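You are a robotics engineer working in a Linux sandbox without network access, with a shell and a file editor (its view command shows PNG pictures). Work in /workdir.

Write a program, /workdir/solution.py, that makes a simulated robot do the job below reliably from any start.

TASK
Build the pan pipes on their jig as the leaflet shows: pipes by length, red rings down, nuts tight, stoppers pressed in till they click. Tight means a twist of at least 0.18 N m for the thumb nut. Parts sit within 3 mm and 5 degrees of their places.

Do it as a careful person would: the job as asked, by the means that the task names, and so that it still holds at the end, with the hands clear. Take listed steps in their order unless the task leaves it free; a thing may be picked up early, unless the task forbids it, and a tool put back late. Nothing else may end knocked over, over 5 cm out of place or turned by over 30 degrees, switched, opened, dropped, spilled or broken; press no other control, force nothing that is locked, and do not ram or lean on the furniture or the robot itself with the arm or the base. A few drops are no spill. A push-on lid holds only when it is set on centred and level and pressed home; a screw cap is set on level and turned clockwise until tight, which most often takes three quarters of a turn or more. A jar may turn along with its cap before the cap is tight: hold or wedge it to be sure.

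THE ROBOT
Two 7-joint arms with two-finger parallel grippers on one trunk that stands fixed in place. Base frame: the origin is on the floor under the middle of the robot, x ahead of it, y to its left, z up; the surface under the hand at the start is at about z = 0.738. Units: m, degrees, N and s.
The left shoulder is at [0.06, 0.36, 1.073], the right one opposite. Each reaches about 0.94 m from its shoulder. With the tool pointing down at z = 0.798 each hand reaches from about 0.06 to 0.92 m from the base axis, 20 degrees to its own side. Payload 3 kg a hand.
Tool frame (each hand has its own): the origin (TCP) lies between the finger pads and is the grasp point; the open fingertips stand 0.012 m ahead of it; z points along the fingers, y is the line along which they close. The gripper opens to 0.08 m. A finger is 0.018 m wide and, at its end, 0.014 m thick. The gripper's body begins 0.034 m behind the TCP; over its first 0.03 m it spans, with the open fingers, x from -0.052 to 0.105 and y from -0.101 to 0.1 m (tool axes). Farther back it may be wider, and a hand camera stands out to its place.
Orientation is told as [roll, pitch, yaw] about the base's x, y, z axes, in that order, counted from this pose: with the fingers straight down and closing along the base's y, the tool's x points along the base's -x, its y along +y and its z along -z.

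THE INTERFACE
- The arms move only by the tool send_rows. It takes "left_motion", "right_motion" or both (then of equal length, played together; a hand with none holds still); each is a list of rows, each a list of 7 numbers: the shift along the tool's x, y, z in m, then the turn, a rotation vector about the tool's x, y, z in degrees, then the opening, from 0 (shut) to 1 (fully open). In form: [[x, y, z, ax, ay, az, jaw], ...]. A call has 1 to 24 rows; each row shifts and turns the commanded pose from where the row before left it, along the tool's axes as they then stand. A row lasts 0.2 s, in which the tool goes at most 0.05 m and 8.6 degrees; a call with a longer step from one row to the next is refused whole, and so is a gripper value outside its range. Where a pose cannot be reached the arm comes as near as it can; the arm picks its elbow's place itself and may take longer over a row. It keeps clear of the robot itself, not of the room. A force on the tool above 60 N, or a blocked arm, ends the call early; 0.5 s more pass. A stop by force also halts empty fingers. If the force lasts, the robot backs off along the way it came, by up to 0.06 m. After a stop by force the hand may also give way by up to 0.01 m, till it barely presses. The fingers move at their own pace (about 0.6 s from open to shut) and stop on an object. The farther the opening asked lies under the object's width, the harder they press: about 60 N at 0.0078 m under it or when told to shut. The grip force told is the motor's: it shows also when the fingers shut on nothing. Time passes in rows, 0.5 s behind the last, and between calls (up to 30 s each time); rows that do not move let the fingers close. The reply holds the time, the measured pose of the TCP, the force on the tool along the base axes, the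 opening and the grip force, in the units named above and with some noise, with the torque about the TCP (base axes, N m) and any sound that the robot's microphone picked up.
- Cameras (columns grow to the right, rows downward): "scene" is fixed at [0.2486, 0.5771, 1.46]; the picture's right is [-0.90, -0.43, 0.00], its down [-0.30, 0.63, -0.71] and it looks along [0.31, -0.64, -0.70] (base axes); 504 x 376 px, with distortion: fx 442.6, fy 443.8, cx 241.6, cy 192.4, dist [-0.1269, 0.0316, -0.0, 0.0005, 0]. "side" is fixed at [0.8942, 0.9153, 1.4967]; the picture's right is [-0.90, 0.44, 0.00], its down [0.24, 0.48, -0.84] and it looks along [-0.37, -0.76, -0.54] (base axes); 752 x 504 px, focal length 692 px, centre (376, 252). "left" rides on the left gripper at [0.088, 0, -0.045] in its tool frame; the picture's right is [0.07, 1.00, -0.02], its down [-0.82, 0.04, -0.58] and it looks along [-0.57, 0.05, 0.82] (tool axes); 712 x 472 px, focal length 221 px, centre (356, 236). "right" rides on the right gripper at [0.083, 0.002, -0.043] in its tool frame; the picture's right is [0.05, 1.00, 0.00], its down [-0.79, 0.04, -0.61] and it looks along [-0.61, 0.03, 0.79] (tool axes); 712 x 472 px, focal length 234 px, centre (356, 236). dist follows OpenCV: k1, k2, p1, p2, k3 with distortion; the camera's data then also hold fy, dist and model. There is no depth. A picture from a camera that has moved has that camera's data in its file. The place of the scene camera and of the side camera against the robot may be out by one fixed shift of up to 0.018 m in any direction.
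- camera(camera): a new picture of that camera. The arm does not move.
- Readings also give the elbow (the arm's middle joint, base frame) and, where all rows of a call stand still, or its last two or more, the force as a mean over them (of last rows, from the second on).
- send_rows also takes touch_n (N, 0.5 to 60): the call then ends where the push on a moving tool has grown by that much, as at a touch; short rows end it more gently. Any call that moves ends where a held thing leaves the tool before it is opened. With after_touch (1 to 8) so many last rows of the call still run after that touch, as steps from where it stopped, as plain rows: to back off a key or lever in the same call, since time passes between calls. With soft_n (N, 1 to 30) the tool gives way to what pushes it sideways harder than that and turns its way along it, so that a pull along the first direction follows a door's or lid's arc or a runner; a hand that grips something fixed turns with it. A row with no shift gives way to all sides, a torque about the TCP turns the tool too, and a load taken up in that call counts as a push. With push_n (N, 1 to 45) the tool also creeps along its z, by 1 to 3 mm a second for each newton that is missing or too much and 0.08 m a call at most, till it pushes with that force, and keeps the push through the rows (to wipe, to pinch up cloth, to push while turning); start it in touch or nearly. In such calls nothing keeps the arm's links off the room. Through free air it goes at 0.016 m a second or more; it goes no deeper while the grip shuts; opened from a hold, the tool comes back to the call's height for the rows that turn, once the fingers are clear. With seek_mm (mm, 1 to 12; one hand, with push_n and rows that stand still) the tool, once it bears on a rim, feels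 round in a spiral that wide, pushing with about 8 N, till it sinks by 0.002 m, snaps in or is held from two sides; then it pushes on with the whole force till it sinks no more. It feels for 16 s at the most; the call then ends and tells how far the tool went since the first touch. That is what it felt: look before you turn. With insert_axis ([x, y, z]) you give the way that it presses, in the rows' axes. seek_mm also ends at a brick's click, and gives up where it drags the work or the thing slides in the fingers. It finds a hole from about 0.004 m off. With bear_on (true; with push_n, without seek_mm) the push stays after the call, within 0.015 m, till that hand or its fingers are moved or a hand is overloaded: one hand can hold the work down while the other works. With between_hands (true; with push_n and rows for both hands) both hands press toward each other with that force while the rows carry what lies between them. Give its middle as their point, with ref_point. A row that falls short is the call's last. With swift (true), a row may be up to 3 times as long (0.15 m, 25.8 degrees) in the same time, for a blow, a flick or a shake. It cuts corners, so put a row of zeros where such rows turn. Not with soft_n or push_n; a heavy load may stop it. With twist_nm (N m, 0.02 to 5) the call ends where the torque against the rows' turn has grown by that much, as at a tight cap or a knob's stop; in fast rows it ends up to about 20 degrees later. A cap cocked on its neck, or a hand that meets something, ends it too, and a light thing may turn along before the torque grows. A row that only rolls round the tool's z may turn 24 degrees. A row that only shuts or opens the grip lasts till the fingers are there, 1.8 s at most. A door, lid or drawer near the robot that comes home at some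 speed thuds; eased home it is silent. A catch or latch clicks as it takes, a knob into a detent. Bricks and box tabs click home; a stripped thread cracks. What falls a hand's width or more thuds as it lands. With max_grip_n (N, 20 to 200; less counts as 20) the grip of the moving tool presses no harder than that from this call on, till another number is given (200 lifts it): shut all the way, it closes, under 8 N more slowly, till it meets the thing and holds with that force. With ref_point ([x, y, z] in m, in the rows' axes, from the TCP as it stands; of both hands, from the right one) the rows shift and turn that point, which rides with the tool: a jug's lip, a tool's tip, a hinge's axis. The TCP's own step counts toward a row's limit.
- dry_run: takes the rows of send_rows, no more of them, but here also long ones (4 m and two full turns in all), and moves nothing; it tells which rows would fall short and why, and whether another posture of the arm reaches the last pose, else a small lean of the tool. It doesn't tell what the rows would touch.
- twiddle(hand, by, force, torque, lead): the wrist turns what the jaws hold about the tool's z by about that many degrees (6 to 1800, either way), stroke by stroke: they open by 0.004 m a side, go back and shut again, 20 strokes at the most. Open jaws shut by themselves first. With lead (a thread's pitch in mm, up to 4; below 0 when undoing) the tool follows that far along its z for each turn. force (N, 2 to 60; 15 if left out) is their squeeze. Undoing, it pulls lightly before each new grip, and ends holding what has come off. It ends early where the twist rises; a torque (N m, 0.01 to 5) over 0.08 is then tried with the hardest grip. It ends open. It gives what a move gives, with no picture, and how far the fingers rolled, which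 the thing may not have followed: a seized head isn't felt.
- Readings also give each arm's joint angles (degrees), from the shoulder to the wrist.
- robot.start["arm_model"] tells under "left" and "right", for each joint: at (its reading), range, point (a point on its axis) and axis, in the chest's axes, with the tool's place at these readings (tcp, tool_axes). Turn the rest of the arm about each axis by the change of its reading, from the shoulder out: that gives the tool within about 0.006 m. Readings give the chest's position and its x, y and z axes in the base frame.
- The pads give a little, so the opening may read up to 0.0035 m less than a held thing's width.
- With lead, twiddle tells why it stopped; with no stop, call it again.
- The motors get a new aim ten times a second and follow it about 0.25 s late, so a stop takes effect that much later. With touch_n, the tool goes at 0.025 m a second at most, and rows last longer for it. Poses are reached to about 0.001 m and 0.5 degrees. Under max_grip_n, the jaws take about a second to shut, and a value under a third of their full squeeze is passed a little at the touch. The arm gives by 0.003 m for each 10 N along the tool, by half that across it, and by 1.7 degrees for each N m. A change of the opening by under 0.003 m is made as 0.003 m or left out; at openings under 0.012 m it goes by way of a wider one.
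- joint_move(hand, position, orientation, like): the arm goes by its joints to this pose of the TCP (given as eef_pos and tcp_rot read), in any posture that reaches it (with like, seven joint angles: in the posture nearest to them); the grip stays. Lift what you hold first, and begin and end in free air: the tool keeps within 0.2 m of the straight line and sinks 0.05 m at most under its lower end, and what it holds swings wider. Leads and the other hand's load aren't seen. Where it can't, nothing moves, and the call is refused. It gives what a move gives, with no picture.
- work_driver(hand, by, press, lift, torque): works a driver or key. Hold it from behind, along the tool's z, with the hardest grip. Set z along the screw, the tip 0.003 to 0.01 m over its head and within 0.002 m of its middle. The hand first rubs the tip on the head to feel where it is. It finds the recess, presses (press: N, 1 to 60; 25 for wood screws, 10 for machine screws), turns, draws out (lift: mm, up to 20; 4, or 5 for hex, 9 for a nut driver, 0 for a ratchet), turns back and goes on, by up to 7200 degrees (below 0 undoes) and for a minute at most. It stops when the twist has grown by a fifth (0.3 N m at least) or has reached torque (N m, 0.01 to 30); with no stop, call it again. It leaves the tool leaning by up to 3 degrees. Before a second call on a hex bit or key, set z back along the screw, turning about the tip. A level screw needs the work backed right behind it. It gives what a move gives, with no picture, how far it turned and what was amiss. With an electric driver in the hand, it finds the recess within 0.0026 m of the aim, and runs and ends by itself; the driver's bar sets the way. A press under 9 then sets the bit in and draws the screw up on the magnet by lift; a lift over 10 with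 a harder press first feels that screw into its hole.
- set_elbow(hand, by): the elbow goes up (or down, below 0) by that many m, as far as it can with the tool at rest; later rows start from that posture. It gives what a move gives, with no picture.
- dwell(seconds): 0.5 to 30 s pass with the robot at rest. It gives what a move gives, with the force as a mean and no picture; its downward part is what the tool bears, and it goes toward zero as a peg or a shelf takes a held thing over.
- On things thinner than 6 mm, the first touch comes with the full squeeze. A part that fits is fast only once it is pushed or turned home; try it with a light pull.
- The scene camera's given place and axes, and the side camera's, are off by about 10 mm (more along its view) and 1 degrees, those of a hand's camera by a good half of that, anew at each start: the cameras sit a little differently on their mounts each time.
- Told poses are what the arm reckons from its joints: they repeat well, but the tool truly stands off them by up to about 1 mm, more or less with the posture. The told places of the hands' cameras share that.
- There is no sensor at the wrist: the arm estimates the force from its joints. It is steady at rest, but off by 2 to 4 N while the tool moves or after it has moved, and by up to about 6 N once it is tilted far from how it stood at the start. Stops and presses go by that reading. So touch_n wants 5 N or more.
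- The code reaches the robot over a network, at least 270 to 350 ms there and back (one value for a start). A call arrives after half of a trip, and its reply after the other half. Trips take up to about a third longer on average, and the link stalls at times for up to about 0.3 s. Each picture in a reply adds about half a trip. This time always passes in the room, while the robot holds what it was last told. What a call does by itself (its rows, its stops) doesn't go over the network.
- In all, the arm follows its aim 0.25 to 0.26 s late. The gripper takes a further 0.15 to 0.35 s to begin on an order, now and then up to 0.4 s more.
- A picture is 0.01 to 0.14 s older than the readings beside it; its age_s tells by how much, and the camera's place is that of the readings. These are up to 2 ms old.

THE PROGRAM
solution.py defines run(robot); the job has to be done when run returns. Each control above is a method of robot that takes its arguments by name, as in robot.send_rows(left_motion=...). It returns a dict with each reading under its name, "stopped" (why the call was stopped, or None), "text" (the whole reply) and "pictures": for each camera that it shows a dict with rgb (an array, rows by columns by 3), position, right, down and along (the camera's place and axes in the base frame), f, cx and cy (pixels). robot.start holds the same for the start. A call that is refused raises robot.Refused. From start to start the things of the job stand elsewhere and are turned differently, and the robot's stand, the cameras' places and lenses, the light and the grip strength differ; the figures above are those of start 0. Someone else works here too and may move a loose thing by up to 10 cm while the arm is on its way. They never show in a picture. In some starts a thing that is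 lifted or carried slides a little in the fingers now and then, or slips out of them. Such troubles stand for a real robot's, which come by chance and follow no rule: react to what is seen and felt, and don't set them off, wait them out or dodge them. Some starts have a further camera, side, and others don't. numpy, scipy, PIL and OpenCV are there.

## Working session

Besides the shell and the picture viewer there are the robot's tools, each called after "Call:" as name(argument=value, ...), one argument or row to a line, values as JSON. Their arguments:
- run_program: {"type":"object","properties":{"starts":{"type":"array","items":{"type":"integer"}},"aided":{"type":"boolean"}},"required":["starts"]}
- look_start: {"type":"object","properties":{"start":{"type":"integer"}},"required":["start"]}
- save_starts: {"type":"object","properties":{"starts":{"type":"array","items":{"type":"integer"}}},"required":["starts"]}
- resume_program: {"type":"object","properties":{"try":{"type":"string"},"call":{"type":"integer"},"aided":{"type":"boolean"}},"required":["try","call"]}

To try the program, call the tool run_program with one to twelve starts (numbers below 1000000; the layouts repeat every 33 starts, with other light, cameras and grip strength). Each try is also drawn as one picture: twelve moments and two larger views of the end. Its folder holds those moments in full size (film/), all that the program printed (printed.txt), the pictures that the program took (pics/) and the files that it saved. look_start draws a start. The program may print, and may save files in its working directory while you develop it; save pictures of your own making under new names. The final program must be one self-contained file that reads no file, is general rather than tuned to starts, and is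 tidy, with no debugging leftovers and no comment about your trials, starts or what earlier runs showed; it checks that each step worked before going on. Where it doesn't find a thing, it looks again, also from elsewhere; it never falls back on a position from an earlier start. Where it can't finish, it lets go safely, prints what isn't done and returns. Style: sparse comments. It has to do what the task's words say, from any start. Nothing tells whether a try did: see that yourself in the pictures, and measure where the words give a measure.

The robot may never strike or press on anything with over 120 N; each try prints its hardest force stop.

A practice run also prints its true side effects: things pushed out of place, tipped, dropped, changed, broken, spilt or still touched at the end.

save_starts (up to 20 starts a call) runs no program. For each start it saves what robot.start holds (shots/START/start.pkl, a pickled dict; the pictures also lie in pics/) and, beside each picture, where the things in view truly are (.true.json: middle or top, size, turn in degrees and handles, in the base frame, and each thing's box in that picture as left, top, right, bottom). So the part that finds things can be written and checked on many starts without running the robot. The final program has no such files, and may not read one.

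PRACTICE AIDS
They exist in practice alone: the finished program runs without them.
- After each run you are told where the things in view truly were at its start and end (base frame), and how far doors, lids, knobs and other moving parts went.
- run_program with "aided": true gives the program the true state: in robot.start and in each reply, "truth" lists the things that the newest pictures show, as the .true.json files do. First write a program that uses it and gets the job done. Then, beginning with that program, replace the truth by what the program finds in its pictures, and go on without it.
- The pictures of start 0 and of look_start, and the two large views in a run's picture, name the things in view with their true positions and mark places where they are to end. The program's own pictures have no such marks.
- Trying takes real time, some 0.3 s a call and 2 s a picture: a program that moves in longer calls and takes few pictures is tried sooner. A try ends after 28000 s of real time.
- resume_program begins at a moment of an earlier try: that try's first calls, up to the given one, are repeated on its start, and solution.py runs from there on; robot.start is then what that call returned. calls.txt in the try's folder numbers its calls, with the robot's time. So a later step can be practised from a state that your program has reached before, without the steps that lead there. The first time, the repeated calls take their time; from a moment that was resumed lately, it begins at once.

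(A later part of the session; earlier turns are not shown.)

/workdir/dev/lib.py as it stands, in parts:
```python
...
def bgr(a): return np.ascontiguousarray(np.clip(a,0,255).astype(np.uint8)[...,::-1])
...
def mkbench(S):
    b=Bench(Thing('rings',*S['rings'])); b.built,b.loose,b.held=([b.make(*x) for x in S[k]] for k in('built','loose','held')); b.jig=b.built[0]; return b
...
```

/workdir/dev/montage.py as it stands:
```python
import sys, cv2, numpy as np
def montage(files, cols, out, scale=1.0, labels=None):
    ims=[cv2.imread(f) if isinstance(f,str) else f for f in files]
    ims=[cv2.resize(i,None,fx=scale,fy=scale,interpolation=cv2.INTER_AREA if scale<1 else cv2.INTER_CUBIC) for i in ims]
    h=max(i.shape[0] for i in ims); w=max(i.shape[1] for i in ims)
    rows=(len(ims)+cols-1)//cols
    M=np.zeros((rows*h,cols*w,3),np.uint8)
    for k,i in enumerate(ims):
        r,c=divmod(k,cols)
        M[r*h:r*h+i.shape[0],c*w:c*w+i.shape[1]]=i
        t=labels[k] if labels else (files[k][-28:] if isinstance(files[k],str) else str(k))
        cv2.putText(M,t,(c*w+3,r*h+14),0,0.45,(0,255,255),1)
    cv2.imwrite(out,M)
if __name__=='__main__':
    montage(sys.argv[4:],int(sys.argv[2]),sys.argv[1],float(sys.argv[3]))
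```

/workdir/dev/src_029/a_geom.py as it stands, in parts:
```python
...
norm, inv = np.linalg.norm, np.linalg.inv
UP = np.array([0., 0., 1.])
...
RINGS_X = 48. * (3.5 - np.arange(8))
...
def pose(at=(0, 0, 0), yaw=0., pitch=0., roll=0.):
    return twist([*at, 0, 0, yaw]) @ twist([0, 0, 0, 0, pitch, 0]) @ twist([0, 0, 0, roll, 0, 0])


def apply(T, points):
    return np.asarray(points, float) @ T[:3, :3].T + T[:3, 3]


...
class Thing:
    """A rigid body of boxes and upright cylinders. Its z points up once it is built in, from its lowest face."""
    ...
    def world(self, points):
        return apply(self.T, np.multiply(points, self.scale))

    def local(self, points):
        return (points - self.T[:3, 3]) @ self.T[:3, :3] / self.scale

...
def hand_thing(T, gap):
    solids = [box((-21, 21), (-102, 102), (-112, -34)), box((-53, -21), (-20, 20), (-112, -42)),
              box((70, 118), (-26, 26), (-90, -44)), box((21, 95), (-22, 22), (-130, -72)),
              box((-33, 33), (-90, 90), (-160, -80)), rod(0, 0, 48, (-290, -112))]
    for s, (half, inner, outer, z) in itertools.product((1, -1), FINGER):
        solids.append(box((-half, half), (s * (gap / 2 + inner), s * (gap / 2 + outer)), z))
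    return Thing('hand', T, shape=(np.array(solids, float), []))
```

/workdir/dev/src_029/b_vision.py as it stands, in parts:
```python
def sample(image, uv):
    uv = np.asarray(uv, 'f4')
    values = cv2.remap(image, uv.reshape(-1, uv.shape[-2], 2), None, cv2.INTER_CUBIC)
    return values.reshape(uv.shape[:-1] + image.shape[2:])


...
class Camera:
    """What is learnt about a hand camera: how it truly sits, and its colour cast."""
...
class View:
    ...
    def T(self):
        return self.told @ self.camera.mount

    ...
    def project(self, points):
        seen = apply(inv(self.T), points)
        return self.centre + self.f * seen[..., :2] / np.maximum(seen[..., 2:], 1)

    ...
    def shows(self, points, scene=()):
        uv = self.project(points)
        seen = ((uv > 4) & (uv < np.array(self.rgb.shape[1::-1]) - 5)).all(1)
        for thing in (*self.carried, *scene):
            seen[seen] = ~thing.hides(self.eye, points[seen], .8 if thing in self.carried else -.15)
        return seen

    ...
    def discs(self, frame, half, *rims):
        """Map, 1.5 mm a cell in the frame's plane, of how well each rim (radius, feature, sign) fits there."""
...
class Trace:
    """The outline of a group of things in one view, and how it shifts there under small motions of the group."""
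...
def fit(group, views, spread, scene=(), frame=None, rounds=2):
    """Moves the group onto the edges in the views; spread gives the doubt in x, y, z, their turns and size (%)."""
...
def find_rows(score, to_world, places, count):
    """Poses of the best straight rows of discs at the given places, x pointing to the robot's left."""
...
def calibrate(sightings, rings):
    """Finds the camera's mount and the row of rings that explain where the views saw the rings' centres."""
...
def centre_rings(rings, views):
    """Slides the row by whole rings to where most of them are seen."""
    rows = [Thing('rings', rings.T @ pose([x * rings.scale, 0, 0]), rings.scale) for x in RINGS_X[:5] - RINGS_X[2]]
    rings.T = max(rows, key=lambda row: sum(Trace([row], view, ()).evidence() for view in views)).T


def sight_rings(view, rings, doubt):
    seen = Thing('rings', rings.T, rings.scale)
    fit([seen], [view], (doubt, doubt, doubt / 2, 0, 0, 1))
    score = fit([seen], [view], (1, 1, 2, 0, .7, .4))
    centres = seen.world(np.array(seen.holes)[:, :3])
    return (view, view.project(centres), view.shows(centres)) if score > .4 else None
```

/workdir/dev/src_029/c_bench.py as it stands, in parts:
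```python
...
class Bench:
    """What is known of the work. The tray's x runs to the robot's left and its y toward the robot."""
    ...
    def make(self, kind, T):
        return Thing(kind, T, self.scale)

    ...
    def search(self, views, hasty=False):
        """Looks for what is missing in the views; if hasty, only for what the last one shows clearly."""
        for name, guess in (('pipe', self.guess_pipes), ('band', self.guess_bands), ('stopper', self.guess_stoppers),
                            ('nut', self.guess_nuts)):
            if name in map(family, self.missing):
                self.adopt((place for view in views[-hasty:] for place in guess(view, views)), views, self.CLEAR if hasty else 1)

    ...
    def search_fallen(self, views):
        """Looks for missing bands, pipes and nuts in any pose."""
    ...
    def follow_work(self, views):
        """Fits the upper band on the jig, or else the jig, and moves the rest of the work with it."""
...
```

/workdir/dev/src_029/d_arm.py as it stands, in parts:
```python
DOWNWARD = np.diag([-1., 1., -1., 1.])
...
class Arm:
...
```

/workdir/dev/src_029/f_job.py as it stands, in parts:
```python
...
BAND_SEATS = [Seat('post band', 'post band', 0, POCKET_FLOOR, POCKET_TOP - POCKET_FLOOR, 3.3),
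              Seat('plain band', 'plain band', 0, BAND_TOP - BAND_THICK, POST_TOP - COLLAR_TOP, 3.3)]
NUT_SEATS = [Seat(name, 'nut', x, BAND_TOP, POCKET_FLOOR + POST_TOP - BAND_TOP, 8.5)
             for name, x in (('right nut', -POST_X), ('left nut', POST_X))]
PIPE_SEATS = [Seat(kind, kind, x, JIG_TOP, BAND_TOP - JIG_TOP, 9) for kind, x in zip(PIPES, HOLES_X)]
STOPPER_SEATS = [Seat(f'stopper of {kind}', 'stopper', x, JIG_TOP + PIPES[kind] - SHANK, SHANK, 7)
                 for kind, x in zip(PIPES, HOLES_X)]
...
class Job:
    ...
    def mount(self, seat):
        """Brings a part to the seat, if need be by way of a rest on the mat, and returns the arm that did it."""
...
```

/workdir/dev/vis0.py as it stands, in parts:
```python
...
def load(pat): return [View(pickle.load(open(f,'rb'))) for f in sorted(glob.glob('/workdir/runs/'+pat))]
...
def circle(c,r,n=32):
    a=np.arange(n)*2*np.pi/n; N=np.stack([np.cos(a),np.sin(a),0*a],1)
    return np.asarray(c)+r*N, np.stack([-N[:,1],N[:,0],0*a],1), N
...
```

Call:
run_program(
  starts=[20,21,22,23,24,25,26,27,28,29,30],
)

```text
start 20: the program ran to its end; ended at 1823 s after 967 calls; force stops 0; side effects: none; picture: runs/029_start20/film.png
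truly, at the start (base frame, m): post band middle [0.542, -0.008, 0.773], turned 75.0 degrees; plain band middle [0.484, -0.354, 0.75], turned -97.0 degrees; cane pipe middle [0.68, -0.549, 0.838], turned 38.0 degrees; cane pipe middle [0.777, 0.047, 0.827], turned 41.0 degrees; cane pipe middle [0.768, 0.09, 0.818], turned -58.0 degrees; cane pipe middle [0.688, 0.132, 0.804], turned -138.0 degrees; cane pipe middle [0.6, -0.503, 0.798], turned 42.0 degrees; cane pipe middle [0.641, -0.437, 0.788], turned -11.0 degrees; cane pipe middle [0.708, -0.472, 0.782], turned 40.0 degrees; cane pipe middle [0.685, 0.052, 0.777], turned -45.0 degrees; thumb nut middle [0.657, 0.09, 0.743], turned 29.0 degrees; thumb nut middle [0.537, -0.445, 0.743], turned -171.0 degrees; pipe stopper middle [0.584, -0.02, 0.748], turned -102.0 degrees; pipe stopper middle [0.589, -0.095, 0.748], turned -92.0 degrees; pipe stopper middle [0.564, -0.114, 0.748], turned 52.0 degrees; pipe stopper middle [0.609, -0.19, 0.745], turned -139.0 degrees
truly, at the end (base frame, m): post band middle [0.683, -0.208, 0.798], turned 83.0 degrees; plain band middle [0.682, -0.209, 0.808], turned -97.0 degrees; cane pipe middle [0.693, -0.128, 0.859], turned 38.0 degrees; cane pipe middle [0.69, -0.151, 0.848], turned 85.0 degrees; cane pipe middle [0.687, -0.175, 0.839], turned -14.0 degrees; cane pipe middle [0.684, -0.197, 0.826], turned -124.0 degrees; cane pipe middle [0.682, -0.22, 0.819], turned 45.0 degrees; cane pipe middle [0.678, -0.243, 0.809], turned -12.0 degrees; cane pipe middle [0.675, -0.266, 0.803], turned 85.0 degrees; cane pipe middle [0.673, -0.289, 0.799], turned -45.0 degrees; thumb nut middle [0.699, -0.078, 0.82], turned -98.0 degrees; thumb nut middle [0.666, -0.339, 0.82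], turned -130.0 degrees; pipe stopper middle [0.69, -0.151, 0.94], turned 2.0 degrees; pipe stopper middle [0.687, -0.175, 0.922], turned -49.0 degrees; pipe stopper middle [0.693, -0.128, 0.962], turned 143.0 degrees; pipe stopper middle [0.682, -0.22, 0.881], turned -90.0 degrees
The pan pipes are built.

start 21: the program ran to its end; ended at 2061 s after 1146 calls; force stops 0; side effects: none; picture: runs/029_start21/film.png
truly, at the start (base frame, m): post band middle [0.387, 0.006, 0.783], turned 84.0 degrees; plain band middle [0.355, -0.305, 0.762], turned -94.0 degrees; cane pipe middle [0.545, -0.463, 0.847], turned 51.0 degrees; cane pipe middle [0.564, -0.4, 0.836], turned -43.0 degrees; cane pipe middle [0.622, 0.078, 0.827], turned -34.0 degrees; cane pipe middle [0.514, -0.38, 0.814], turned -50.0 degrees; cane pipe middle [0.535, 0.096, 0.808], turned -175.0 degrees; cane pipe middle [0.61, 0.125, 0.798], turned -171.0 degrees; cane pipe middle [0.477, -0.474, 0.792], turned -129.0 degrees; cane pipe middle [0.531, 0.167, 0.788], turned -63.0 degrees; thumb nut middle [0.437, 0.094, 0.755], turned -92.0 degrees; thumb nut middle [0.466, -0.394, 0.755], turned -161.0 degrees; pipe stopper middle [0.477, 0.025, 0.757], turned 11.0 degrees; pipe stopper middle [0.438, -0.006, 0.757], turned 101.0 degrees; pipe stopper middle [0.448, -0.097, 0.76], turned 177.0 degrees; pipe stopper middle [0.416, -0.106, 0.757], turned 130.0 degrees
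truly, at the end (base frame, m): post band middle [0.54, -0.154, 0.808], turned 86.0 degrees; plain band middle [0.539, -0.153, 0.818], turned -94.0 degrees; cane pipe middle [0.545, -0.075, 0.867], turned 67.0 degrees; cane pipe middle [0.543, -0.098, 0.856], turned -15.0 degrees; cane pipe middle [0.542, -0.12, 0.848], turned 14.0 degrees; cane pipe middle [0.54, -0.142, 0.835], turned -167.0 degrees; cane pipe middle [0.538, -0.165, 0.828], turned -175.0 degrees; cane pipe middle [0.537, -0.187, 0.818], turned -96.0 degrees; cane pipe middle [0.535, -0.209, 0.813], turned -129.0 degrees; cane pipe middle [0.533, -0.231, 0.809], turned -57.0 degrees; thumb nut middle [0.53, -0.28, 0.829], turned 92.0 degrees; thumb nut middle [0.549, -0.027, 0.829], turned 32.0 degrees; pipe stopper middle [0.537, -0.187, 0.869], turned -123.0 degrees; pipe stopper middle [0.538, -0.165, 0.888], turned -50.0 degrees; pipe stopper middle [0.545, -0.075, 0.966], turned 177.0 degrees; pipe stopper middle [0.54, -0.142, 0.901], turned -103.0 degrees
The pan pipes are built.

start 22: the program ran to its end; ended at 2126 s after 1057 calls; force stops 0; side effects: none; picture: runs/029_start22/film.png
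truly, at the start (base frame, m): post band middle [0.372, 0.191, 0.779], turned -87.0 degrees; plain band middle [0.383, -0.155, 0.757], turned 92.0 degrees; cane pipe middle [0.638, -0.195, 0.844], turned -67.0 degrees; cane pipe middle [0.49, 0.371, 0.833], turned -97.0 degrees; cane pipe middle [0.526, -0.304, 0.824], turned 124.0 degrees; cane pipe middle [0.532, -0.209, 0.811], turned -120.0 degrees; cane pipe middle [0.493, 0.283, 0.804], turned 55.0 degrees; cane pipe middle [0.564, 0.336, 0.794], turned -33.0 degrees; cane pipe middle [0.597, -0.258, 0.788], turned -113.0 degrees; cane pipe middle [0.603, 0.292, 0.784], turned -175.0 degrees; thumb nut middle [0.408, 0.23, 0.75], turned -30.0 degrees; thumb nut middle [0.491, -0.201, 0.75], turned 27.0 degrees; pipe stopper middle [0.472, 0.209, 0.752], turned 35.0 degrees; pipe stopper middle [0.429, 0.146, 0.755], turned 172.0 degrees; pipe stopper middle [0.431, 0.116, 0.752], turned 148.0 degrees; pipe stopper middle [0.475, 0.056, 0.752], turned -130.0 degrees
truly, at the end (base frame, m): post band middle [0.557, 0.036, 0.804], turned -87.0 degrees; plain band middle [0.557, 0.036, 0.814], turned 93.0 degrees; cane pipe middle [0.553, 0.116, 0.865], turned -67.0 degrees; cane pipe middle [0.554, 0.093, 0.854], turned -22.0 degrees; cane pipe middle [0.555, 0.07, 0.845], turned -143.0 degrees; cane pipe middle [0.556, 0.047, 0.832], turned -133.0 degrees; cane pipe middle [0.558, 0.025, 0.825], turned 56.0 degrees; cane pipe middle [0.559, 0.002, 0.815], turned 9.0 degrees; cane pipe middle [0.56, -0.021, 0.809], turned -110.0 degrees; cane pipe middle [0.562, -0.044, 0.805], turned -87.0 degrees; thumb nut middle [0.565, -0.093, 0.826], turned -38.0 degrees; thumb nut middle [0.549, 0.165, 0.826],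 turned 73.0 degrees; pipe stopper middle [0.556, 0.047, 0.9], turned -77.0 degrees; pipe stopper middle [0.553, 0.115, 0.966], turned 173.0 degrees; pipe stopper middle [0.559, 0.002, 0.866], turned -77.0 degrees; pipe stopper middle [0.558, 0.025, 0.886], turned -74.0 degrees
The pan pipes are built.

start 23: the program ran to its end; ended at 1085 s after 508 calls; force stops 0; side effects: none; picture: runs/029_start23/film.png
truly, at the start (base frame, m): post band middle [0.558, 0.122, 0.775], turned -81.0 degrees; plain band middle [0.605, -0.235, 0.75], turned -71.0 degrees; cane pipe middle [0.759, -0.354, 0.841], turned -163.0 degrees; cane pipe middle [0.752, 0.277, 0.83], turned -21.0 degrees; cane pipe middle [0.855, -0.349, 0.821], turned 116.0 degrees; cane pipe middle [0.763, 0.246, 0.807], turned 17.0 degrees; cane pipe middle [0.753, -0.277, 0.801], turned 130.0 degrees; cane pipe middle [0.677, 0.223, 0.79], turned -4.0 degrees; cane pipe middle [0.847, -0.265, 0.785], turned 34.0 degrees; cane pipe middle [0.689, 0.292, 0.78], turned -110.0 degrees; thumb nut middle [0.619, 0.202, 0.746], turned 18.0 degrees; thumb nut middle [0.68, -0.294, 0.746], turned 48.0 degrees; pipe stopper middle [0.594, 0.168, 0.748], turned 91.0 degrees; pipe stopper middle [0.664, 0.107, 0.748], turned 72.0 degrees; pipe stopper middle [0.63, 0.056, 0.751], turned 76.0 degrees; pipe stopper middle [0.654, -0.01, 0.751], turned -53.0 degrees
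truly, at the end (base frame, m): post band middle [0.76, -0.017, 0.801], turned -82.0 degrees; plain band middle [0.76, -0.017, 0.811], turned -82.0 degrees; cane pipe middle [0.759, -0.354, 0.841], turned -163.0 degrees; cane pipe middle [0.752, 0.277, 0.83], turned -21.0 degrees; cane pipe middle [0.855, -0.349, 0.821], turned 116.0 degrees; cane pipe middle [0.763, 0.246, 0.807], turned 17.0 degrees; cane pipe middle [0.753, -0.277, 0.801], turned 130.0 degrees; cane pipe middle [0.677, 0.223, 0.79], turned -4.0 degrees; cane pipe middle [0.847, -0.265, 0.785], turned 34.0 degrees; cane pipe middle [0.689, 0.292, 0.78], turned -110.0 degrees; thumb nut middle [0.779, -0.147, 0.823], turned -134.0 degrees; thumb nut middle [0.65, -0.315, 0.75], turned 175.0 degrees; pipe stopper middle [0.594, 0.168, 0.748], turned 91.0 degrees; pipe stopper middle [0.664, 0.107, 0.748], turned 72.0 degrees; pipe stopper middle [0.63, 0.056, 0.751], turned 76.0 degrees; pipe stopper middle [0.654, -0.01, 0.751], turned -53.0 degrees
fit the right nut: the nut slipped out of the fingers
fit the left nut: no nut is within reach
fit the left nut: no nut is within reach
fit the left nut: no nut is within reach
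fit the left nut: no nut is within reach
fit the left nut: no nut is within reach
fit the left nut: no nut is within reach
fit the left nut: no nut is within reach
fit the left nut: no nut is within reach
fit the left nut: no nut is within reach
fit the left nut: no nut is within reach
fit the left nut: no nut is within reach
Not done: fit the left nut; fit the pipe 1; fit the pipe 2; fit the pipe 3; fit the pipe 4; fit the pipe 5; fit the pipe 6; fit the pipe 7; fit the pipe 8; fit the stopper of pipe 1; fit the stopper of pipe 2; fit the stopper of pipe 3; fit the stopper of pipe 4; fit the stopper of pipe 5; fit the stopper of pipe 6; fit the stopper of pipe 7; fit the stopper of pipe 8

start 24: the program ran to its end; ended at 1989 s after 995 calls; force stops 0; side effects: none; picture: runs/029_start24/film.png
truly, at the start (base frame, m): post band middle [0.534, 0.119, 0.783], turned -97.0 degrees; plain band middle [0.493, -0.216, 0.76], turned -97.0 degrees; cane pipe middle [0.772, 0.18, 0.848], turned -128.0 degrees; cane pipe middle [0.731, -0.31, 0.837], turned 107.0 degrees; cane pipe middle [0.672, -0.386, 0.828], turned 28.0 degrees; cane pipe middle [0.752, 0.23, 0.814], turned -157.0 degrees; cane pipe middle [0.613, -0.363, 0.808], turned 144.0 degrees; cane pipe middle [0.638, -0.307, 0.797], turned -80.0 degrees; cane pipe middle [0.703, 0.232, 0.792], turned 92.0 degrees; cane pipe middle [0.695, 0.172, 0.787], turned -2.0 degrees; thumb nut middle [0.595, 0.159, 0.753], turned -138.0 degrees; thumb nut middle [0.594, -0.271, 0.753], turned 114.0 degrees; pipe stopper middle [0.583, 0.113, 0.755], turned -84.0 degrees; pipe stopper middle [0.461, 0.089, 0.745], turned 145.0 degrees; pipe stopper middle [0.484, 0.007, 0.755], turned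 -88.0 degrees; pipe stopper middle [0.621, -0.037, 0.755], turned -2.0 degrees
truly, at the end (base frame, m): post band middle [0.692, -0.07, 0.808], turned -97.0 degrees; plain band middle [0.692, -0.069, 0.818], turned -97.0 degrees; cane pipe middle [0.701, 0.01, 0.869], turned -112.0 degrees; cane pipe middle [0.699, -0.012, 0.858], turned -169.0 degrees; cane pipe middle [0.696, -0.036, 0.849], turned 28.0 degrees; cane pipe middle [0.693, -0.059, 0.836], turned -77.0 degrees; cane pipe middle [0.69, -0.081, 0.829], turned 144.0 degrees; cane pipe middle [0.688, -0.104, 0.819], turned -85.0 degrees; cane pipe middle [0.684, -0.127, 0.813], turned 119.0 degrees; cane pipe middle [0.682, -0.15, 0.809], turned 61.0 degrees; thumb nut middle [0.676, -0.2, 0.83], turned -134.0 degrees; thumb nut middle [0.707, 0.06, 0.83], turned 88.0 degrees; pipe stopper middle [0.696, -0.036, 0.932], turned -88.0 degrees; pipe stopper middle [0.69, -0.081, 0.891], turned 150.0 degrees; pipe stopper middle [0.693, -0.059, 0.905], turned -85.0 degrees; pipe stopper middle [0.682, -0.15, 0.851], turned -125.0 degrees
fit the right nut: the grip missed the nut
The pan pipes are built.

start 25: the program ran to its end; ended at 2910 s after 1583 calls; force stops 0; side effects: none; picture: runs/029_start25/film.png
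truly, at the start (base frame, m): post band middle [0.476, 0.161, 0.781], turned -67.0 degrees; plain band middle [0.551, -0.153, 0.762], turned 102.0 degrees; cane pipe middle [0.803, -0.189, 0.849], turned 19.0 degrees; cane pipe middle [0.644, 0.362, 0.838], turned -2.0 degrees; cane pipe middle [0.682, 0.291, 0.829], turned -97.0 degrees; cane pipe middle [0.717, -0.213, 0.815], turned 169.0 degrees; cane pipe middle [0.805, -0.222, 0.809], turned -67.0 degrees; cane pipe middle [0.609, 0.264, 0.799], turned 156.0 degrees; cane pipe middle [0.721, -0.278, 0.793], turned -101.0 degrees; cane pipe middle [0.587, 0.358, 0.789], turned -118.0 degrees; thumb nut middle [0.577, 0.307, 0.755], turned 86.0 degrees; thumb nut middle [0.611, -0.181, 0.755], turned -8.0 degrees; pipe stopper middle [0.536, 0.166, 0.757], turned 163.0 degrees; pipe stopper middle [0.585, 0.161, 0.76], turned -96.0 degrees; pipe stopper middle [0.585, 0.096, 0.76], turned 63.0 degrees; pipe stopper middle [0.619, 0.088, 0.757], turned -166.0 degrees
truly, at the end (base frame, m): post band middle [0.699, 0.048, 0.809], turned -78.0 degrees; plain band middle [0.699, 0.048, 0.819], turned 102.0 degrees; cane pipe middle [0.683, 0.126, 0.87], turned 25.0 degrees; cane pipe middle [0.687, 0.104, 0.859], turned 87.0 degrees; cane pipe middle [0.692, 0.081, 0.85], turned -7.0 degrees; cane pipe middle [0.697, 0.059, 0.836], turned 174.0 degrees; cane pipe middle [0.702, 0.037, 0.83], turned 29.0 degrees; cane pipe middle [0.706, 0.015, 0.82], turned 102.0 degrees; cane pipe middle [0.711, -0.007, 0.814], turned -43.0 degrees; cane pipe middle [0.717, -0.03, 0.81], turned 174.0 degrees; thumb nut middle [0.672, 0.175, 0.831], turned 140.0 degrees; thumb nut middle [0.726, -0.078, 0.831], turned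 3.0 degrees; pipe stopper middle [0.702, 0.037, 0.891], turned -83.0 degrees; pipe stopper middle [0.697, 0.059, 0.905], turned 9.0 degrees; pipe stopper middle [0.683, 0.126, 0.971], turned 65.0 degrees; pipe stopper middle [0.706, 0.015, 0.871], turned -82.0 degrees
fit the pipe 7: the pipe 7 does not go in
fit the pipe 7: the pipe 7 does not go in
The pan pipes are built.

start 26: the program ran to its end; ended at 2466 s after 1284 calls; force stops 0; side effects: none; picture: runs/029_start26/film.png
truly, at the start (base frame, m): post band middle [0.36, -0.011, 0.773], turned 69.0 degrees; plain band middle [0.318, -0.333, 0.754], turned 69.0 degrees; cane pipe middle [0.518, -0.519, 0.842], turned -15.0 degrees; cane pipe middle [0.531, 0.033, 0.831], turned 82.0 degrees; cane pipe middle [0.633, 0.069, 0.822], turned 6.0 degrees; cane pipe middle [0.534, 0.135, 0.809], turned -116.0 degrees; cane pipe middle [0.605, 0.011, 0.802], turned 28.0 degrees; cane pipe middle [0.479, -0.444, 0.792], turned -90.0 degrees; cane pipe middle [0.41, -0.506, 0.786], turned 154.0 degrees; cane pipe middle [0.533, -0.46, 0.781], turned 50.0 degrees; thumb nut middle [0.482, 0.09, 0.747], turned 107.0 degrees; thumb nut middle [0.375, -0.462, 0.747], turned 10.0 degrees; pipe stopper middle [0.474, -0.002, 0.749], turned -158.0 degrees; pipe stopper middle [0.413, -0.078, 0.749], turned -153.0 degrees; pipe stopper middle [0.476, -0.114, 0.749], turned -51.0 degrees; pipe stopper middle [0.459, -0.197, 0.749], turned 79.0 degrees
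truly, at the end (base frame, m): post band middle [0.527, -0.212, 0.802], turned 79.0 degrees; plain band middle [0.527, -0.212, 0.812], turned 79.0 degrees; cane pipe middle [0.542, -0.132, 0.864], turned 0.0 degrees; cane pipe middle [0.538, -0.155, 0.852], turned 42.0 degrees; cane pipe middle [0.534, -0.177, 0.843], turned 31.0 degrees; cane pipe middle [0.529, -0.201, 0.83], turned -115.0 degrees; cane pipe middle [0.525, -0.224, 0.823], turned 87.0 degrees; cane pipe middle [0.52, -0.246, 0.813], turned -138.0 degrees; cane pipe middle [0.516, -0.269, 0.807], turned 152.0 degrees; cane pipe middle [0.512, -0.292, 0.803], turned 97.0 degrees; thumb nut middle [0.551, -0.082, 0.824], turned 152.0 degrees; thumb nut middle [0.502, -0.341, 0.824], turned 88.0 degrees; pipe stopper middle [0.534, -0.177, 0.926], turned -128.0 degrees; pipe stopper middle [0.538, -0.155, 0.945], turned -92.0 degrees; pipe stopper middle [0.525, -0.224, 0.886], turned -110.0 degrees; pipe stopper middle [0.529, -0.201, 0.899], turned -90.0 degrees
fit the stopper of pipe 8: the right arm fell short
The pan pipes are built.

start 27: the program ran to its end; ended at 2220 s after 1109 calls; force stops 0; side effects: none; picture: runs/029_start27/film.png
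truly, at the start (base frame, m): post band middle [0.378, 0.238, 0.78], turned -87.0 degrees; plain band middle [0.418, -0.136, 0.757], turned 96.0 degrees; cane pipe middle [0.54, 0.389, 0.847], turned 80.0 degrees; cane pipe middle [0.665, -0.238, 0.836], turned 109.0 degrees; cane pipe middle [0.596, 0.384, 0.826], turned -93.0 degrees; cane pipe middle [0.631, 0.335, 0.812], turned -34.0 degrees; cane pipe middle [0.643, -0.192, 0.805], turned 147.0 degrees; cane pipe middle [0.588, -0.191, 0.795], turned 5.0 degrees; cane pipe middle [0.532, 0.34, 0.789], turned -60.0 degrees; cane pipe middle [0.588, -0.255, 0.785], turned -51.0 degrees; thumb nut middle [0.468, 0.354, 0.749], turned -62.0 degrees; thumb nut middle [0.501, -0.223, 0.749], turned -44.0 degrees; pipe stopper middle [0.483, 0.27, 0.751], turned -59.0 degrees; pipe stopper middle [0.442, 0.219, 0.751], turned -129.0 degrees; pipe stopper middle [0.474, 0.138, 0.755], turned 127.0 degrees; pipe stopper middle [0.442, 0.117, 0.751], turned 157.0 degrees
truly, at the end (base frame, m): post band middle [0.585, 0.071, 0.805], turned -86.0 degrees; plain band middle [0.585, 0.071, 0.816], turned 94.0 degrees; cane pipe middle [0.579, 0.154, 0.869], turned 79.0 degrees; cane pipe middle [0.581, 0.131, 0.857], turned -168.0 degrees; cane pipe middle [0.582, 0.107, 0.848], turned -69.0 degrees; cane pipe middle [0.585, 0.083, 0.834], turned 12.0 degrees; cane pipe middle [0.586, 0.059, 0.827], turned -154.0 degrees; cane pipe middle [0.588, 0.035, 0.817], turned 5.0 degrees; cane pipe middle [0.589, 0.012, 0.811], turned 1.0 degrees; cane pipe middle [0.591, -0.013, 0.806], turned 38.0 degrees; thumb nut middle [0.576, 0.206, 0.829], turned -73.0 degrees; thumb nut middle [0.595, -0.064, 0.829], turned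 -32.0 degrees; pipe stopper middle [0.585, 0.083, 0.905], turned -95.0 degrees; pipe stopper middle [0.586, 0.059, 0.891], turned -95.0 degrees; pipe stopper middle [0.579, 0.154, 0.975], turned 127.0 degrees; pipe stopper middle [0.582, 0.107, 0.933], turned -91.0 degrees
fit the pipe 3: the pipe 3 slipped out of the fingers
fit the stopper of pipe 2: the grip missed the stopper
The pan pipes are built.

start 28: the program ran to its end; ended at 2712 s after 1300 calls; force stops 0; side effects: pp stop8 on the floor; picture: runs/029_start28/film.png
truly, at the start (base frame, m): post band middle [0.544, 0.245, 0.786], turned 95.0 degrees; plain band middle [0.571, -0.103, 0.761], turned 90.0 degrees; cane pipe middle [0.63, 0.399, 0.852], turned 160.0 degrees; cane pipe middle [0.739, -0.163, 0.841], turned 67.0 degrees; cane pipe middle [0.712, 0.421, 0.832], turned 39.0 degrees; cane pipe middle [0.826, -0.25, 0.818], turned 53.0 degrees; cane pipe middle [0.762, 0.335, 0.811], turned -141.0 degrees; cane pipe middle [0.84, -0.168, 0.801], turned -16.0 degrees; cane pipe middle [0.675, 0.336, 0.795], turned 137.0 degrees; cane pipe middle [0.735, -0.236, 0.791], turned 138.0 degrees; thumb nut middle [0.603, 0.336, 0.756], turned 116.0 degrees; thumb nut middle [0.69, -0.196, 0.756], turned -97.0 degrees; pipe stopper middle [0.619, 0.274, 0.758], turned 160.0 degrees; pipe stopper middle [0.589, 0.185, 0.758], turned 164.0 degrees; pipe stopper middle [0.611, 0.127, 0.761], turned 66.0 degrees; pipe stopper middle [0.651, 0.111, 0.761], turned 43.0 degrees
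truly, at the end (base frame, m): post band middle [0.746, 0.086, 0.811], turned 98.0 degrees; plain band middle [0.747, 0.085, 0.822], turned 98.0 degrees; cane pipe middle [0.736, 0.166, 0.874], turned 160.0 degrees; cane pipe middle [0.739, 0.144, 0.862], turned 118.0 degrees; cane pipe middle [0.742, 0.12, 0.853], turned 83.0 degrees; cane pipe middle [0.745, 0.097, 0.84], turned 85.0 degrees; cane pipe middle [0.749, 0.073, 0.833], turned -67.0 degrees; cane pipe middle [0.752, 0.051, 0.823], turned 74.0 degrees; cane pipe middle [0.755, 0.028, 0.817], turned -149.0 degrees; cane pipe middle [0.759, 0.004, 0.812], turned -118.0 degrees; thumb nut middle [0.728, 0.217, 0.834], turned 88.0 degrees; thumb nut middle [0.765, -0.045, 0.834], turned -80.0 degrees; pipe stopper middle [0.749, 0.073, 0.896], turned -106.0 degrees; pipe stopper middle [0.752, 0.051, 0.875], turned -106.0 degrees; pipe stopper middle [0.736, 0.166, 0.978], turned 21.0 degrees; pipe stopper middle [0.755, 0.028, 0.864], turned -71.0 degrees
fit the stopper of pipe 2: the stopper slipped out of the fingers
fit the stopper of pipe 6: the grip missed the stopper
fit the stopper of pipe 8: no stopper is within reach
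fit the stopper of pipe 8: no stopper is within reach
fit the stopper of pipe 8: no stopper is within reach
fit the stopper of pipe 8: no stopper is within reach
fit the stopper of pipe 8: no stopper is within reach
fit the stopper of pipe 8: no stopper is within reach
fit the stopper of pipe 8: no stopper is within reach
fit the stopper of pipe 8: no stopper is within reach
fit the stopper of pipe 8: no stopper is within reach
fit the stopper of pipe 8: no stopper is within reach
fit the stopper of pipe 8: no stopper is within reach
Not done: fit the stopper of pipe 8

start 29: the program ran to its end; ended at 2048 s after 1031 calls; force stops 0; side effects: none; picture: runs/029_start29/film.png
truly, at the start (base frame, m): post band middle [0.521, 0.108, 0.778], turned 93.0 degrees; plain band middle [0.522, -0.256, 0.752], turned 109.0 degrees; cane pipe middle [0.737, 0.194, 0.845], turned -159.0 degrees; cane pipe middle [0.777, -0.356, 0.834], turned -63.0 degrees; cane pipe middle [0.717, 0.26, 0.825], turned -178.0 degrees; cane pipe middle [0.691, -0.321, 0.811], turned -46.0 degrees; cane pipe middle [0.675, 0.192, 0.804], turned 26.0 degrees; cane pipe middle [0.786, -0.321, 0.793], turned 41.0 degrees; cane pipe middle [0.635, 0.268, 0.787], turned 50.0 degrees; cane pipe middle [0.682, -0.379, 0.783], turned 77.0 degrees; thumb nut middle [0.629, 0.197, 0.747], turned -61.0 degrees; thumb nut middle [0.685, -0.286, 0.747], turned -113.0 degrees; pipe stopper middle [0.572, 0.091, 0.75], turned -115.0 degrees; pipe stopper middle [0.487, 0.065, 0.75], turned 90.0 degrees; pipe stopper middle [0.571, 0.028, 0.75], turned -69.0 degrees; pipe stopper middle [0.588, -0.042, 0.753], turned 47.0 degrees
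truly, at the end (base frame, m): post band middle [0.715, -0.054, 0.804], turned 93.0 degrees; plain band middle [0.715, -0.054, 0.815], turned 93.0 degrees; cane pipe middle [0.711, 0.029, 0.867], turned -160.0 degrees; cane pipe middle [0.712, 0.006, 0.856], turned 26.0 degrees; cane pipe middle [0.713, -0.019, 0.846], turned -103.0 degrees; cane pipe middle [0.715, -0.042, 0.832], turned -50.0 degrees; cane pipe middle [0.716, -0.066, 0.826], turned 71.0 degrees; cane pipe middle [0.717, -0.089, 0.815], turned 72.0 degrees; cane pipe middle [0.719, -0.113, 0.809], turned 93.0 degrees; cane pipe middle [0.719, -0.138, 0.805], turned 77.0 degrees; thumb nut middle [0.722, -0.189, 0.827], turned -112.0 degrees; thumb nut middle [0.707, 0.081, 0.827], turned 37.0 degrees; pipe stopper middle [0.719, -0.113, 0.857], turned -78.0 degrees; pipe stopper middle [0.717, -0.089, 0.869], turned -98.0 degrees; pipe stopper middle [0.715, -0.042, 0.904], turned -82.0 degrees; pipe stopper middle [0.711, 0.029, 0.973], turned 31.0 degrees
The pan pipes are built.

start 30: the program ran to its end; ended at 1869 s after 931 calls; force stops 0; side effects: none; picture: runs/029_start30/film.png
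truly, at the start (base frame, m): post band middle [0.552, 0.009, 0.775], turned 89.0 degrees; plain band middle [0.506, -0.309, 0.755], turned -101.0 degrees; cane pipe middle [0.8, 0.142, 0.844], turned -50.0 degrees; cane pipe middle [0.726, -0.445, 0.832], turned 10.0 degrees; cane pipe middle [0.69, -0.518, 0.823], turned -122.0 degrees; cane pipe middle [0.822, 0.072, 0.81], turned 54.0 degrees; cane pipe middle [0.719, 0.165, 0.803], turned -82.0 degrees; cane pipe middle [0.609, -0.472, 0.793], turned 42.0 degrees; cane pipe middle [0.623, -0.425, 0.787], turned 167.0 degrees; cane pipe middle [0.726, 0.08, 0.782], turned -56.0 degrees; thumb nut middle [0.657, 0.109, 0.748], turned -92.0 degrees; thumb nut middle [0.557, -0.414, 0.748], turned -47.0 degrees; pipe stopper middle [0.631, 0.035, 0.75], turned 133.0 degrees; pipe stopper middle [0.673, -0.012, 0.75], turned -89.0 degrees; pipe stopper middle [0.601, -0.081, 0.75], turned -135.0 degrees; pipe stopper middle [0.645, -0.126, 0.75], turned 160.0 degrees
truly, at the end (base frame, m): post band middle [0.715, -0.177, 0.803], turned 79.0 degrees; plain band middle [0.715, -0.177, 0.813], turned -101.0 degrees; cane pipe middle [0.731, -0.097, 0.865], turned -13.0 degrees; cane pipe middle [0.727, -0.119, 0.854], turned 80.0 degrees; cane pipe middle [0.722, -0.143, 0.845], turned -91.0 degrees; cane pipe middle [0.718, -0.165, 0.831], turned 127.0 degrees; cane pipe middle [0.713, -0.188, 0.824], turned -36.0 degrees; cane pipe middle [0.709, -0.211, 0.814], turned 43.0 degrees; cane pipe middle [0.704, -0.235, 0.808], turned 169.0 degrees; cane pipe middle [0.7, -0.257, 0.804], turned -44.0 degrees; thumb nut middle [0.69, -0.307, 0.826], turned 55.0 degrees; thumb nut middle [0.741, -0.047, 0.826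], turned -165.0 degrees; pipe stopper middle [0.727, -0.119, 0.946], turned -87.0 degrees; pipe stopper middle [0.722, -0.143, 0.928], turned -108.0 degrees; pipe stopper middle [0.731, -0.097, 0.969], turned -111.0 degrees; pipe stopper middle [0.704, -0.234, 0.855], turned -91.0 degrees
The pan pipes are built.
```

```bash
cd /workdir/runs; ls 029_start23 029_start23/pics | head -20; head -5 029_start23/calls.txt; cat 029_start23/printed.txt | head -3; cat 029_start23/pics/$(ls 029_start23/pics | grep json | sed -n 10p) | head -c 900; grep -n -i "left the\|thud" 029_start2[378]/calls.txt | cut -c1-250
```

```text
029_start23:
calls.txt
film
film.png
pics
printed.txt
solution.py

029_start23/pics:
000_left.json
000_left.png
000_right.json
000_right.png
000_scene.json
000_scene.png
000_side.json
000_side.png
006_right.json
006_right.png
009_right.json
1 1.6 s send_rows
2 3.0 s send_rows
3 5.2 s send_rows
4 7.3 s send_rows
5 7.6 s camera
fit the right nut: the nut slipped out of the fingers
fit the left nut: no nut is within reach
fit the left nut: no nut is within reach
{"position": [0.6741, -0.162, 0.9163], "right": [-0.9691, -0.2435, -0.04], "down": [-0.2315, 0.841, 0.4889], "along": [-0.0854, 0.4831, -0.8714], "f": 228.1, "cx": 356.0, "cy": 236.0, "age_s": 0.021}
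```

View /workdir/runs/029_start23/film.png

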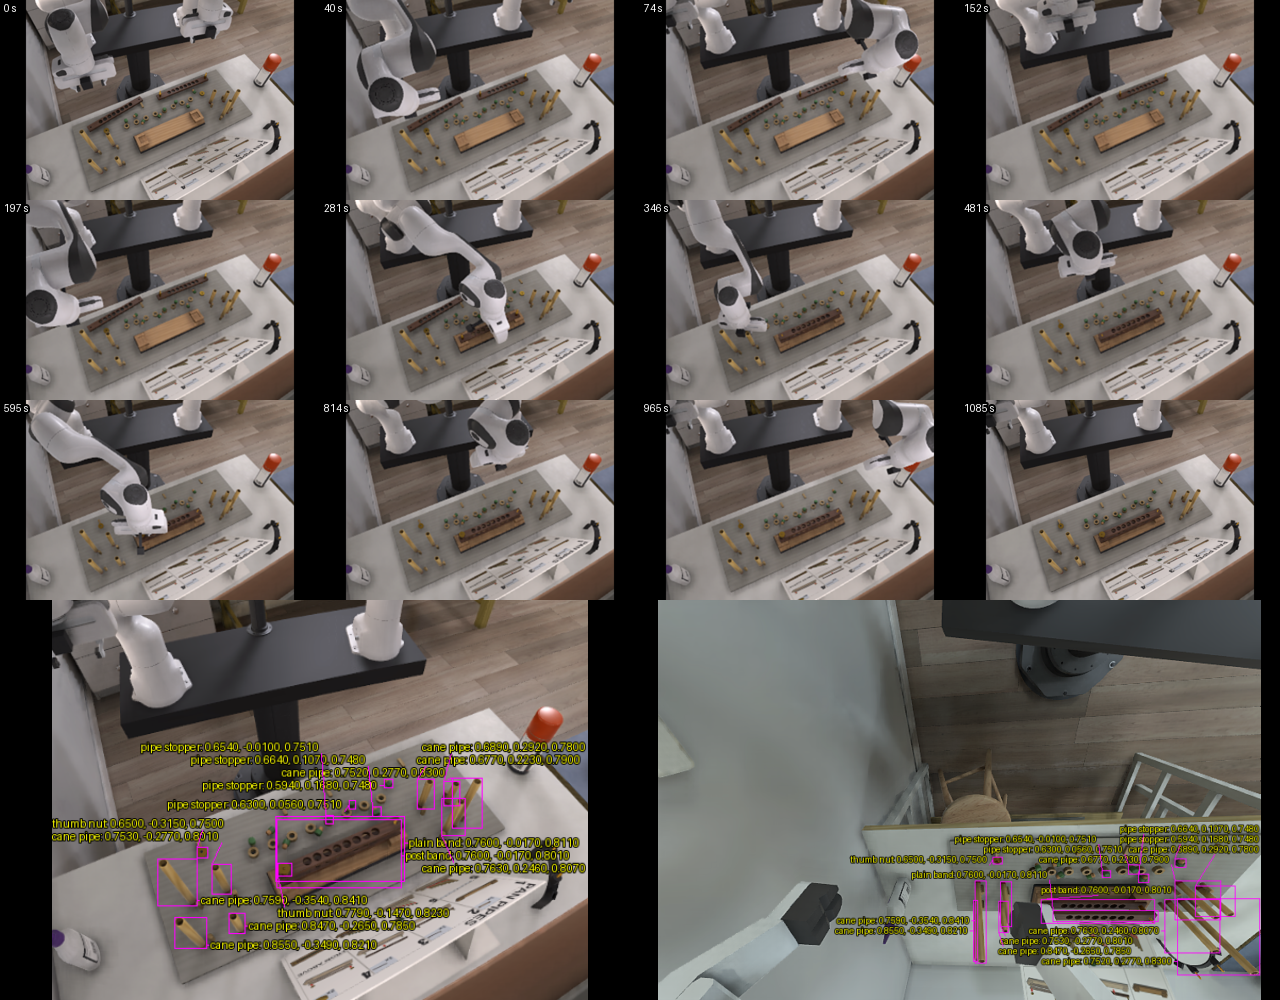

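```bash
cd /workdir/dev; cat > fl.py <<'E'
# loader for runs of the final build
from lib import *
import json
cv2.setNumThreads(1)
class R0: start={f'{h}_{k}':v for h in('left','right') for k,v in(('eef_pos',[.5,0,1]),('tcp_rot',[0,0,0]),('finger_gap',.08))}
Arm.manages=lambda s,p:True
class Run:
    def __init__(s,run):
        s.d=f'/workdir/runs/{run}/pics/'; s.cams={h:Camera() for h in('left','right')}; s.mount={}
        s.names={int(os.path.basename(f).split('_')[0]):os.path.basename(f)[:-5] for f in glob.glob(s.d+'*.json')}; s.names.pop(0); s.calls=sorted(s.names)
        for h in s.cams:
            v=View(dict(json.load(open(s.d+f'000_{h}.json')),rgb=0),s.cams[h],None); M=inv(DOWNWARD)@v.told; M[:3,3]=85,0,-44; s.mount[h]=M
        f=f'/tmp/fl_{run}.pkl'
        if not os.path.exists(f):
            V=[s.view(c) for c in s.calls[:17]]
            rings=Thing('rings',find_rows(*V[0].discs(pose([580,0,755]),(330,480),(6.2,0,-1),(12.5,1,1)),RINGS_X,1)[0]@pose(-10*UP)); U=[]
            for W in (V[1:9],V[9:17]):
                mat=rings.world(list(itertools.product(range(-200,201,10),range(-50,51,10),[0])))
                W[0].camera.gain=128/np.median(sample(W[0].rgb,W[0].project(mat[W[0].shows(mat)])),0); fit([rings],W[:1],(7,7,3,0,0,1)); centre_rings(rings,W[:1]); S=[]
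                for v in W:
                    if g:=sight_rings(v,rings,7): S.append(g); e=calibrate(S,rings)
                print('cal',len(S),round(e,2)); U+=[W[0],W[3],*W[-3:]]
            centre_rings(rings,U); fit([rings],U,(1,1,1,0,0,.3,.5)); b=Bench(rings); b.follow_work(U[:2]); b.search(U); print('missing',b.missing)
            pickle.dump(dict(rings=(rings.T,b.scale),built=[('jig',b.jig.T)],loose=[(t.kind,t.T) for t in b.loose],held=[],cams={h:(c.mount,c.gain) for h,c in s.cams.items()},parts={}),open(f,'wb'))
        s.S=pickle.load(open(f,'rb'))
        for h,c in s.cams.items(): c.mount,c.gain=s.S['cams'][h]
    def view(s,c,gap=80):
        n=s.names[c]; h=n.split('_')[1]; P=json.load(open(s.d+n+'.json')); P['rgb']=cv2.imread(s.d+n+'.png')[...,::-1].copy()
        v=View(P,s.cams[h],None); v.tool=v.told@inv(s.mount[h]); v.carried=[hand_thing(v.tool,gap)]; v.side=h; return v
    def bench(s,n=0):
        b=mkbench(s.S)
        for seat in (BAND_SEATS+NUT_SEATS+PIPE_SEATS+STOPPER_SEATS)[:n]:
            b.built.append(b.make(seat.kind,b.jig.T@pose(np.array([seat.x,0,seat.z])*b.scale))); b.loose=[t for t in b.loose if t.kind!=seat.kind]
        return b
def crop(v,p,r=40,th=(),sc=(),W=125,H=None):
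    H=H or W; px=r*v.f/max(apply(inv(v.T),p)[2],30); k=W/px; c=(v.project(p[None])[0]+.5)*k
    im=cv2.warpAffine(bgr(v.rgb*v.camera.gain*1.25),np.array([[k,0,W-c[0]+k/2],[0,k,H-c[1]+k/2]]),(2*W,2*H),flags=cv2.INTER_CUBIC)
    for t in th:
        for u in (Trace([t],v,sc).uv+.5)*k-c+[W,H]: cv2.circle(im,(int(u[0]),int(u[1])),0,(255,255,0),-1)
    return cv2.rotate(im,cv2.ROTATE_180)
E
cat > t68.py <<'E'
from fl import *
r=Run('029_start23'); print(r.calls[17:]); b=r.bench(3); p=np.array([650,-315,750.]); print(b.rings.T[:3,3],b.rings.local(p))
V=[r.view(c) for c in r.calls[-10:]]
b.search(V); b.search_fallen(V); print(b.missing,[(t.kind,b.rings.local(t.middle),t.T[:3,2]) for t in b.loose if t.kind=='nut'])
V.sort(key=lambda v:norm(v.eye-p)); montage([crop(v,p,35,[t for t in b.loose if t.kind=='nut'],b.things) for v in V[:4]],4,'m.png')
E
OMP_NUM_THREADS=1 python3 t68.py
```

```text
cal 8 0.11
cal 8 0.09
missing ['pipe 3']
[56, 60, 63, 67, 71, 78, 86, 93, 100, 107, 115, 119, 129, 132, 142, 145, 148, 152, 160, 164, 168, 171, 175, 178, 196, 199, 202, 205, 208, 212, 215, 218, 221, 225, 228, 231, 234, 237, 241, 244, 247, 259, 262, 265, 268, 272, 276, 279, 295, 299, 308, 311, 321, 399, 402, 405, 408, 411, 414, 427, 430, 433, 436, 439, 442, 445, 452, 455, 458, 472, 475, 478, 481, 484, 487, 491, 497, 500, 503, 517, 520, 523, 526, 529, 532, 535, 542, 545, 548]
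[658.02 -33.4  739.56] [-275.36   50.17   10.37]
['nut'] []
```

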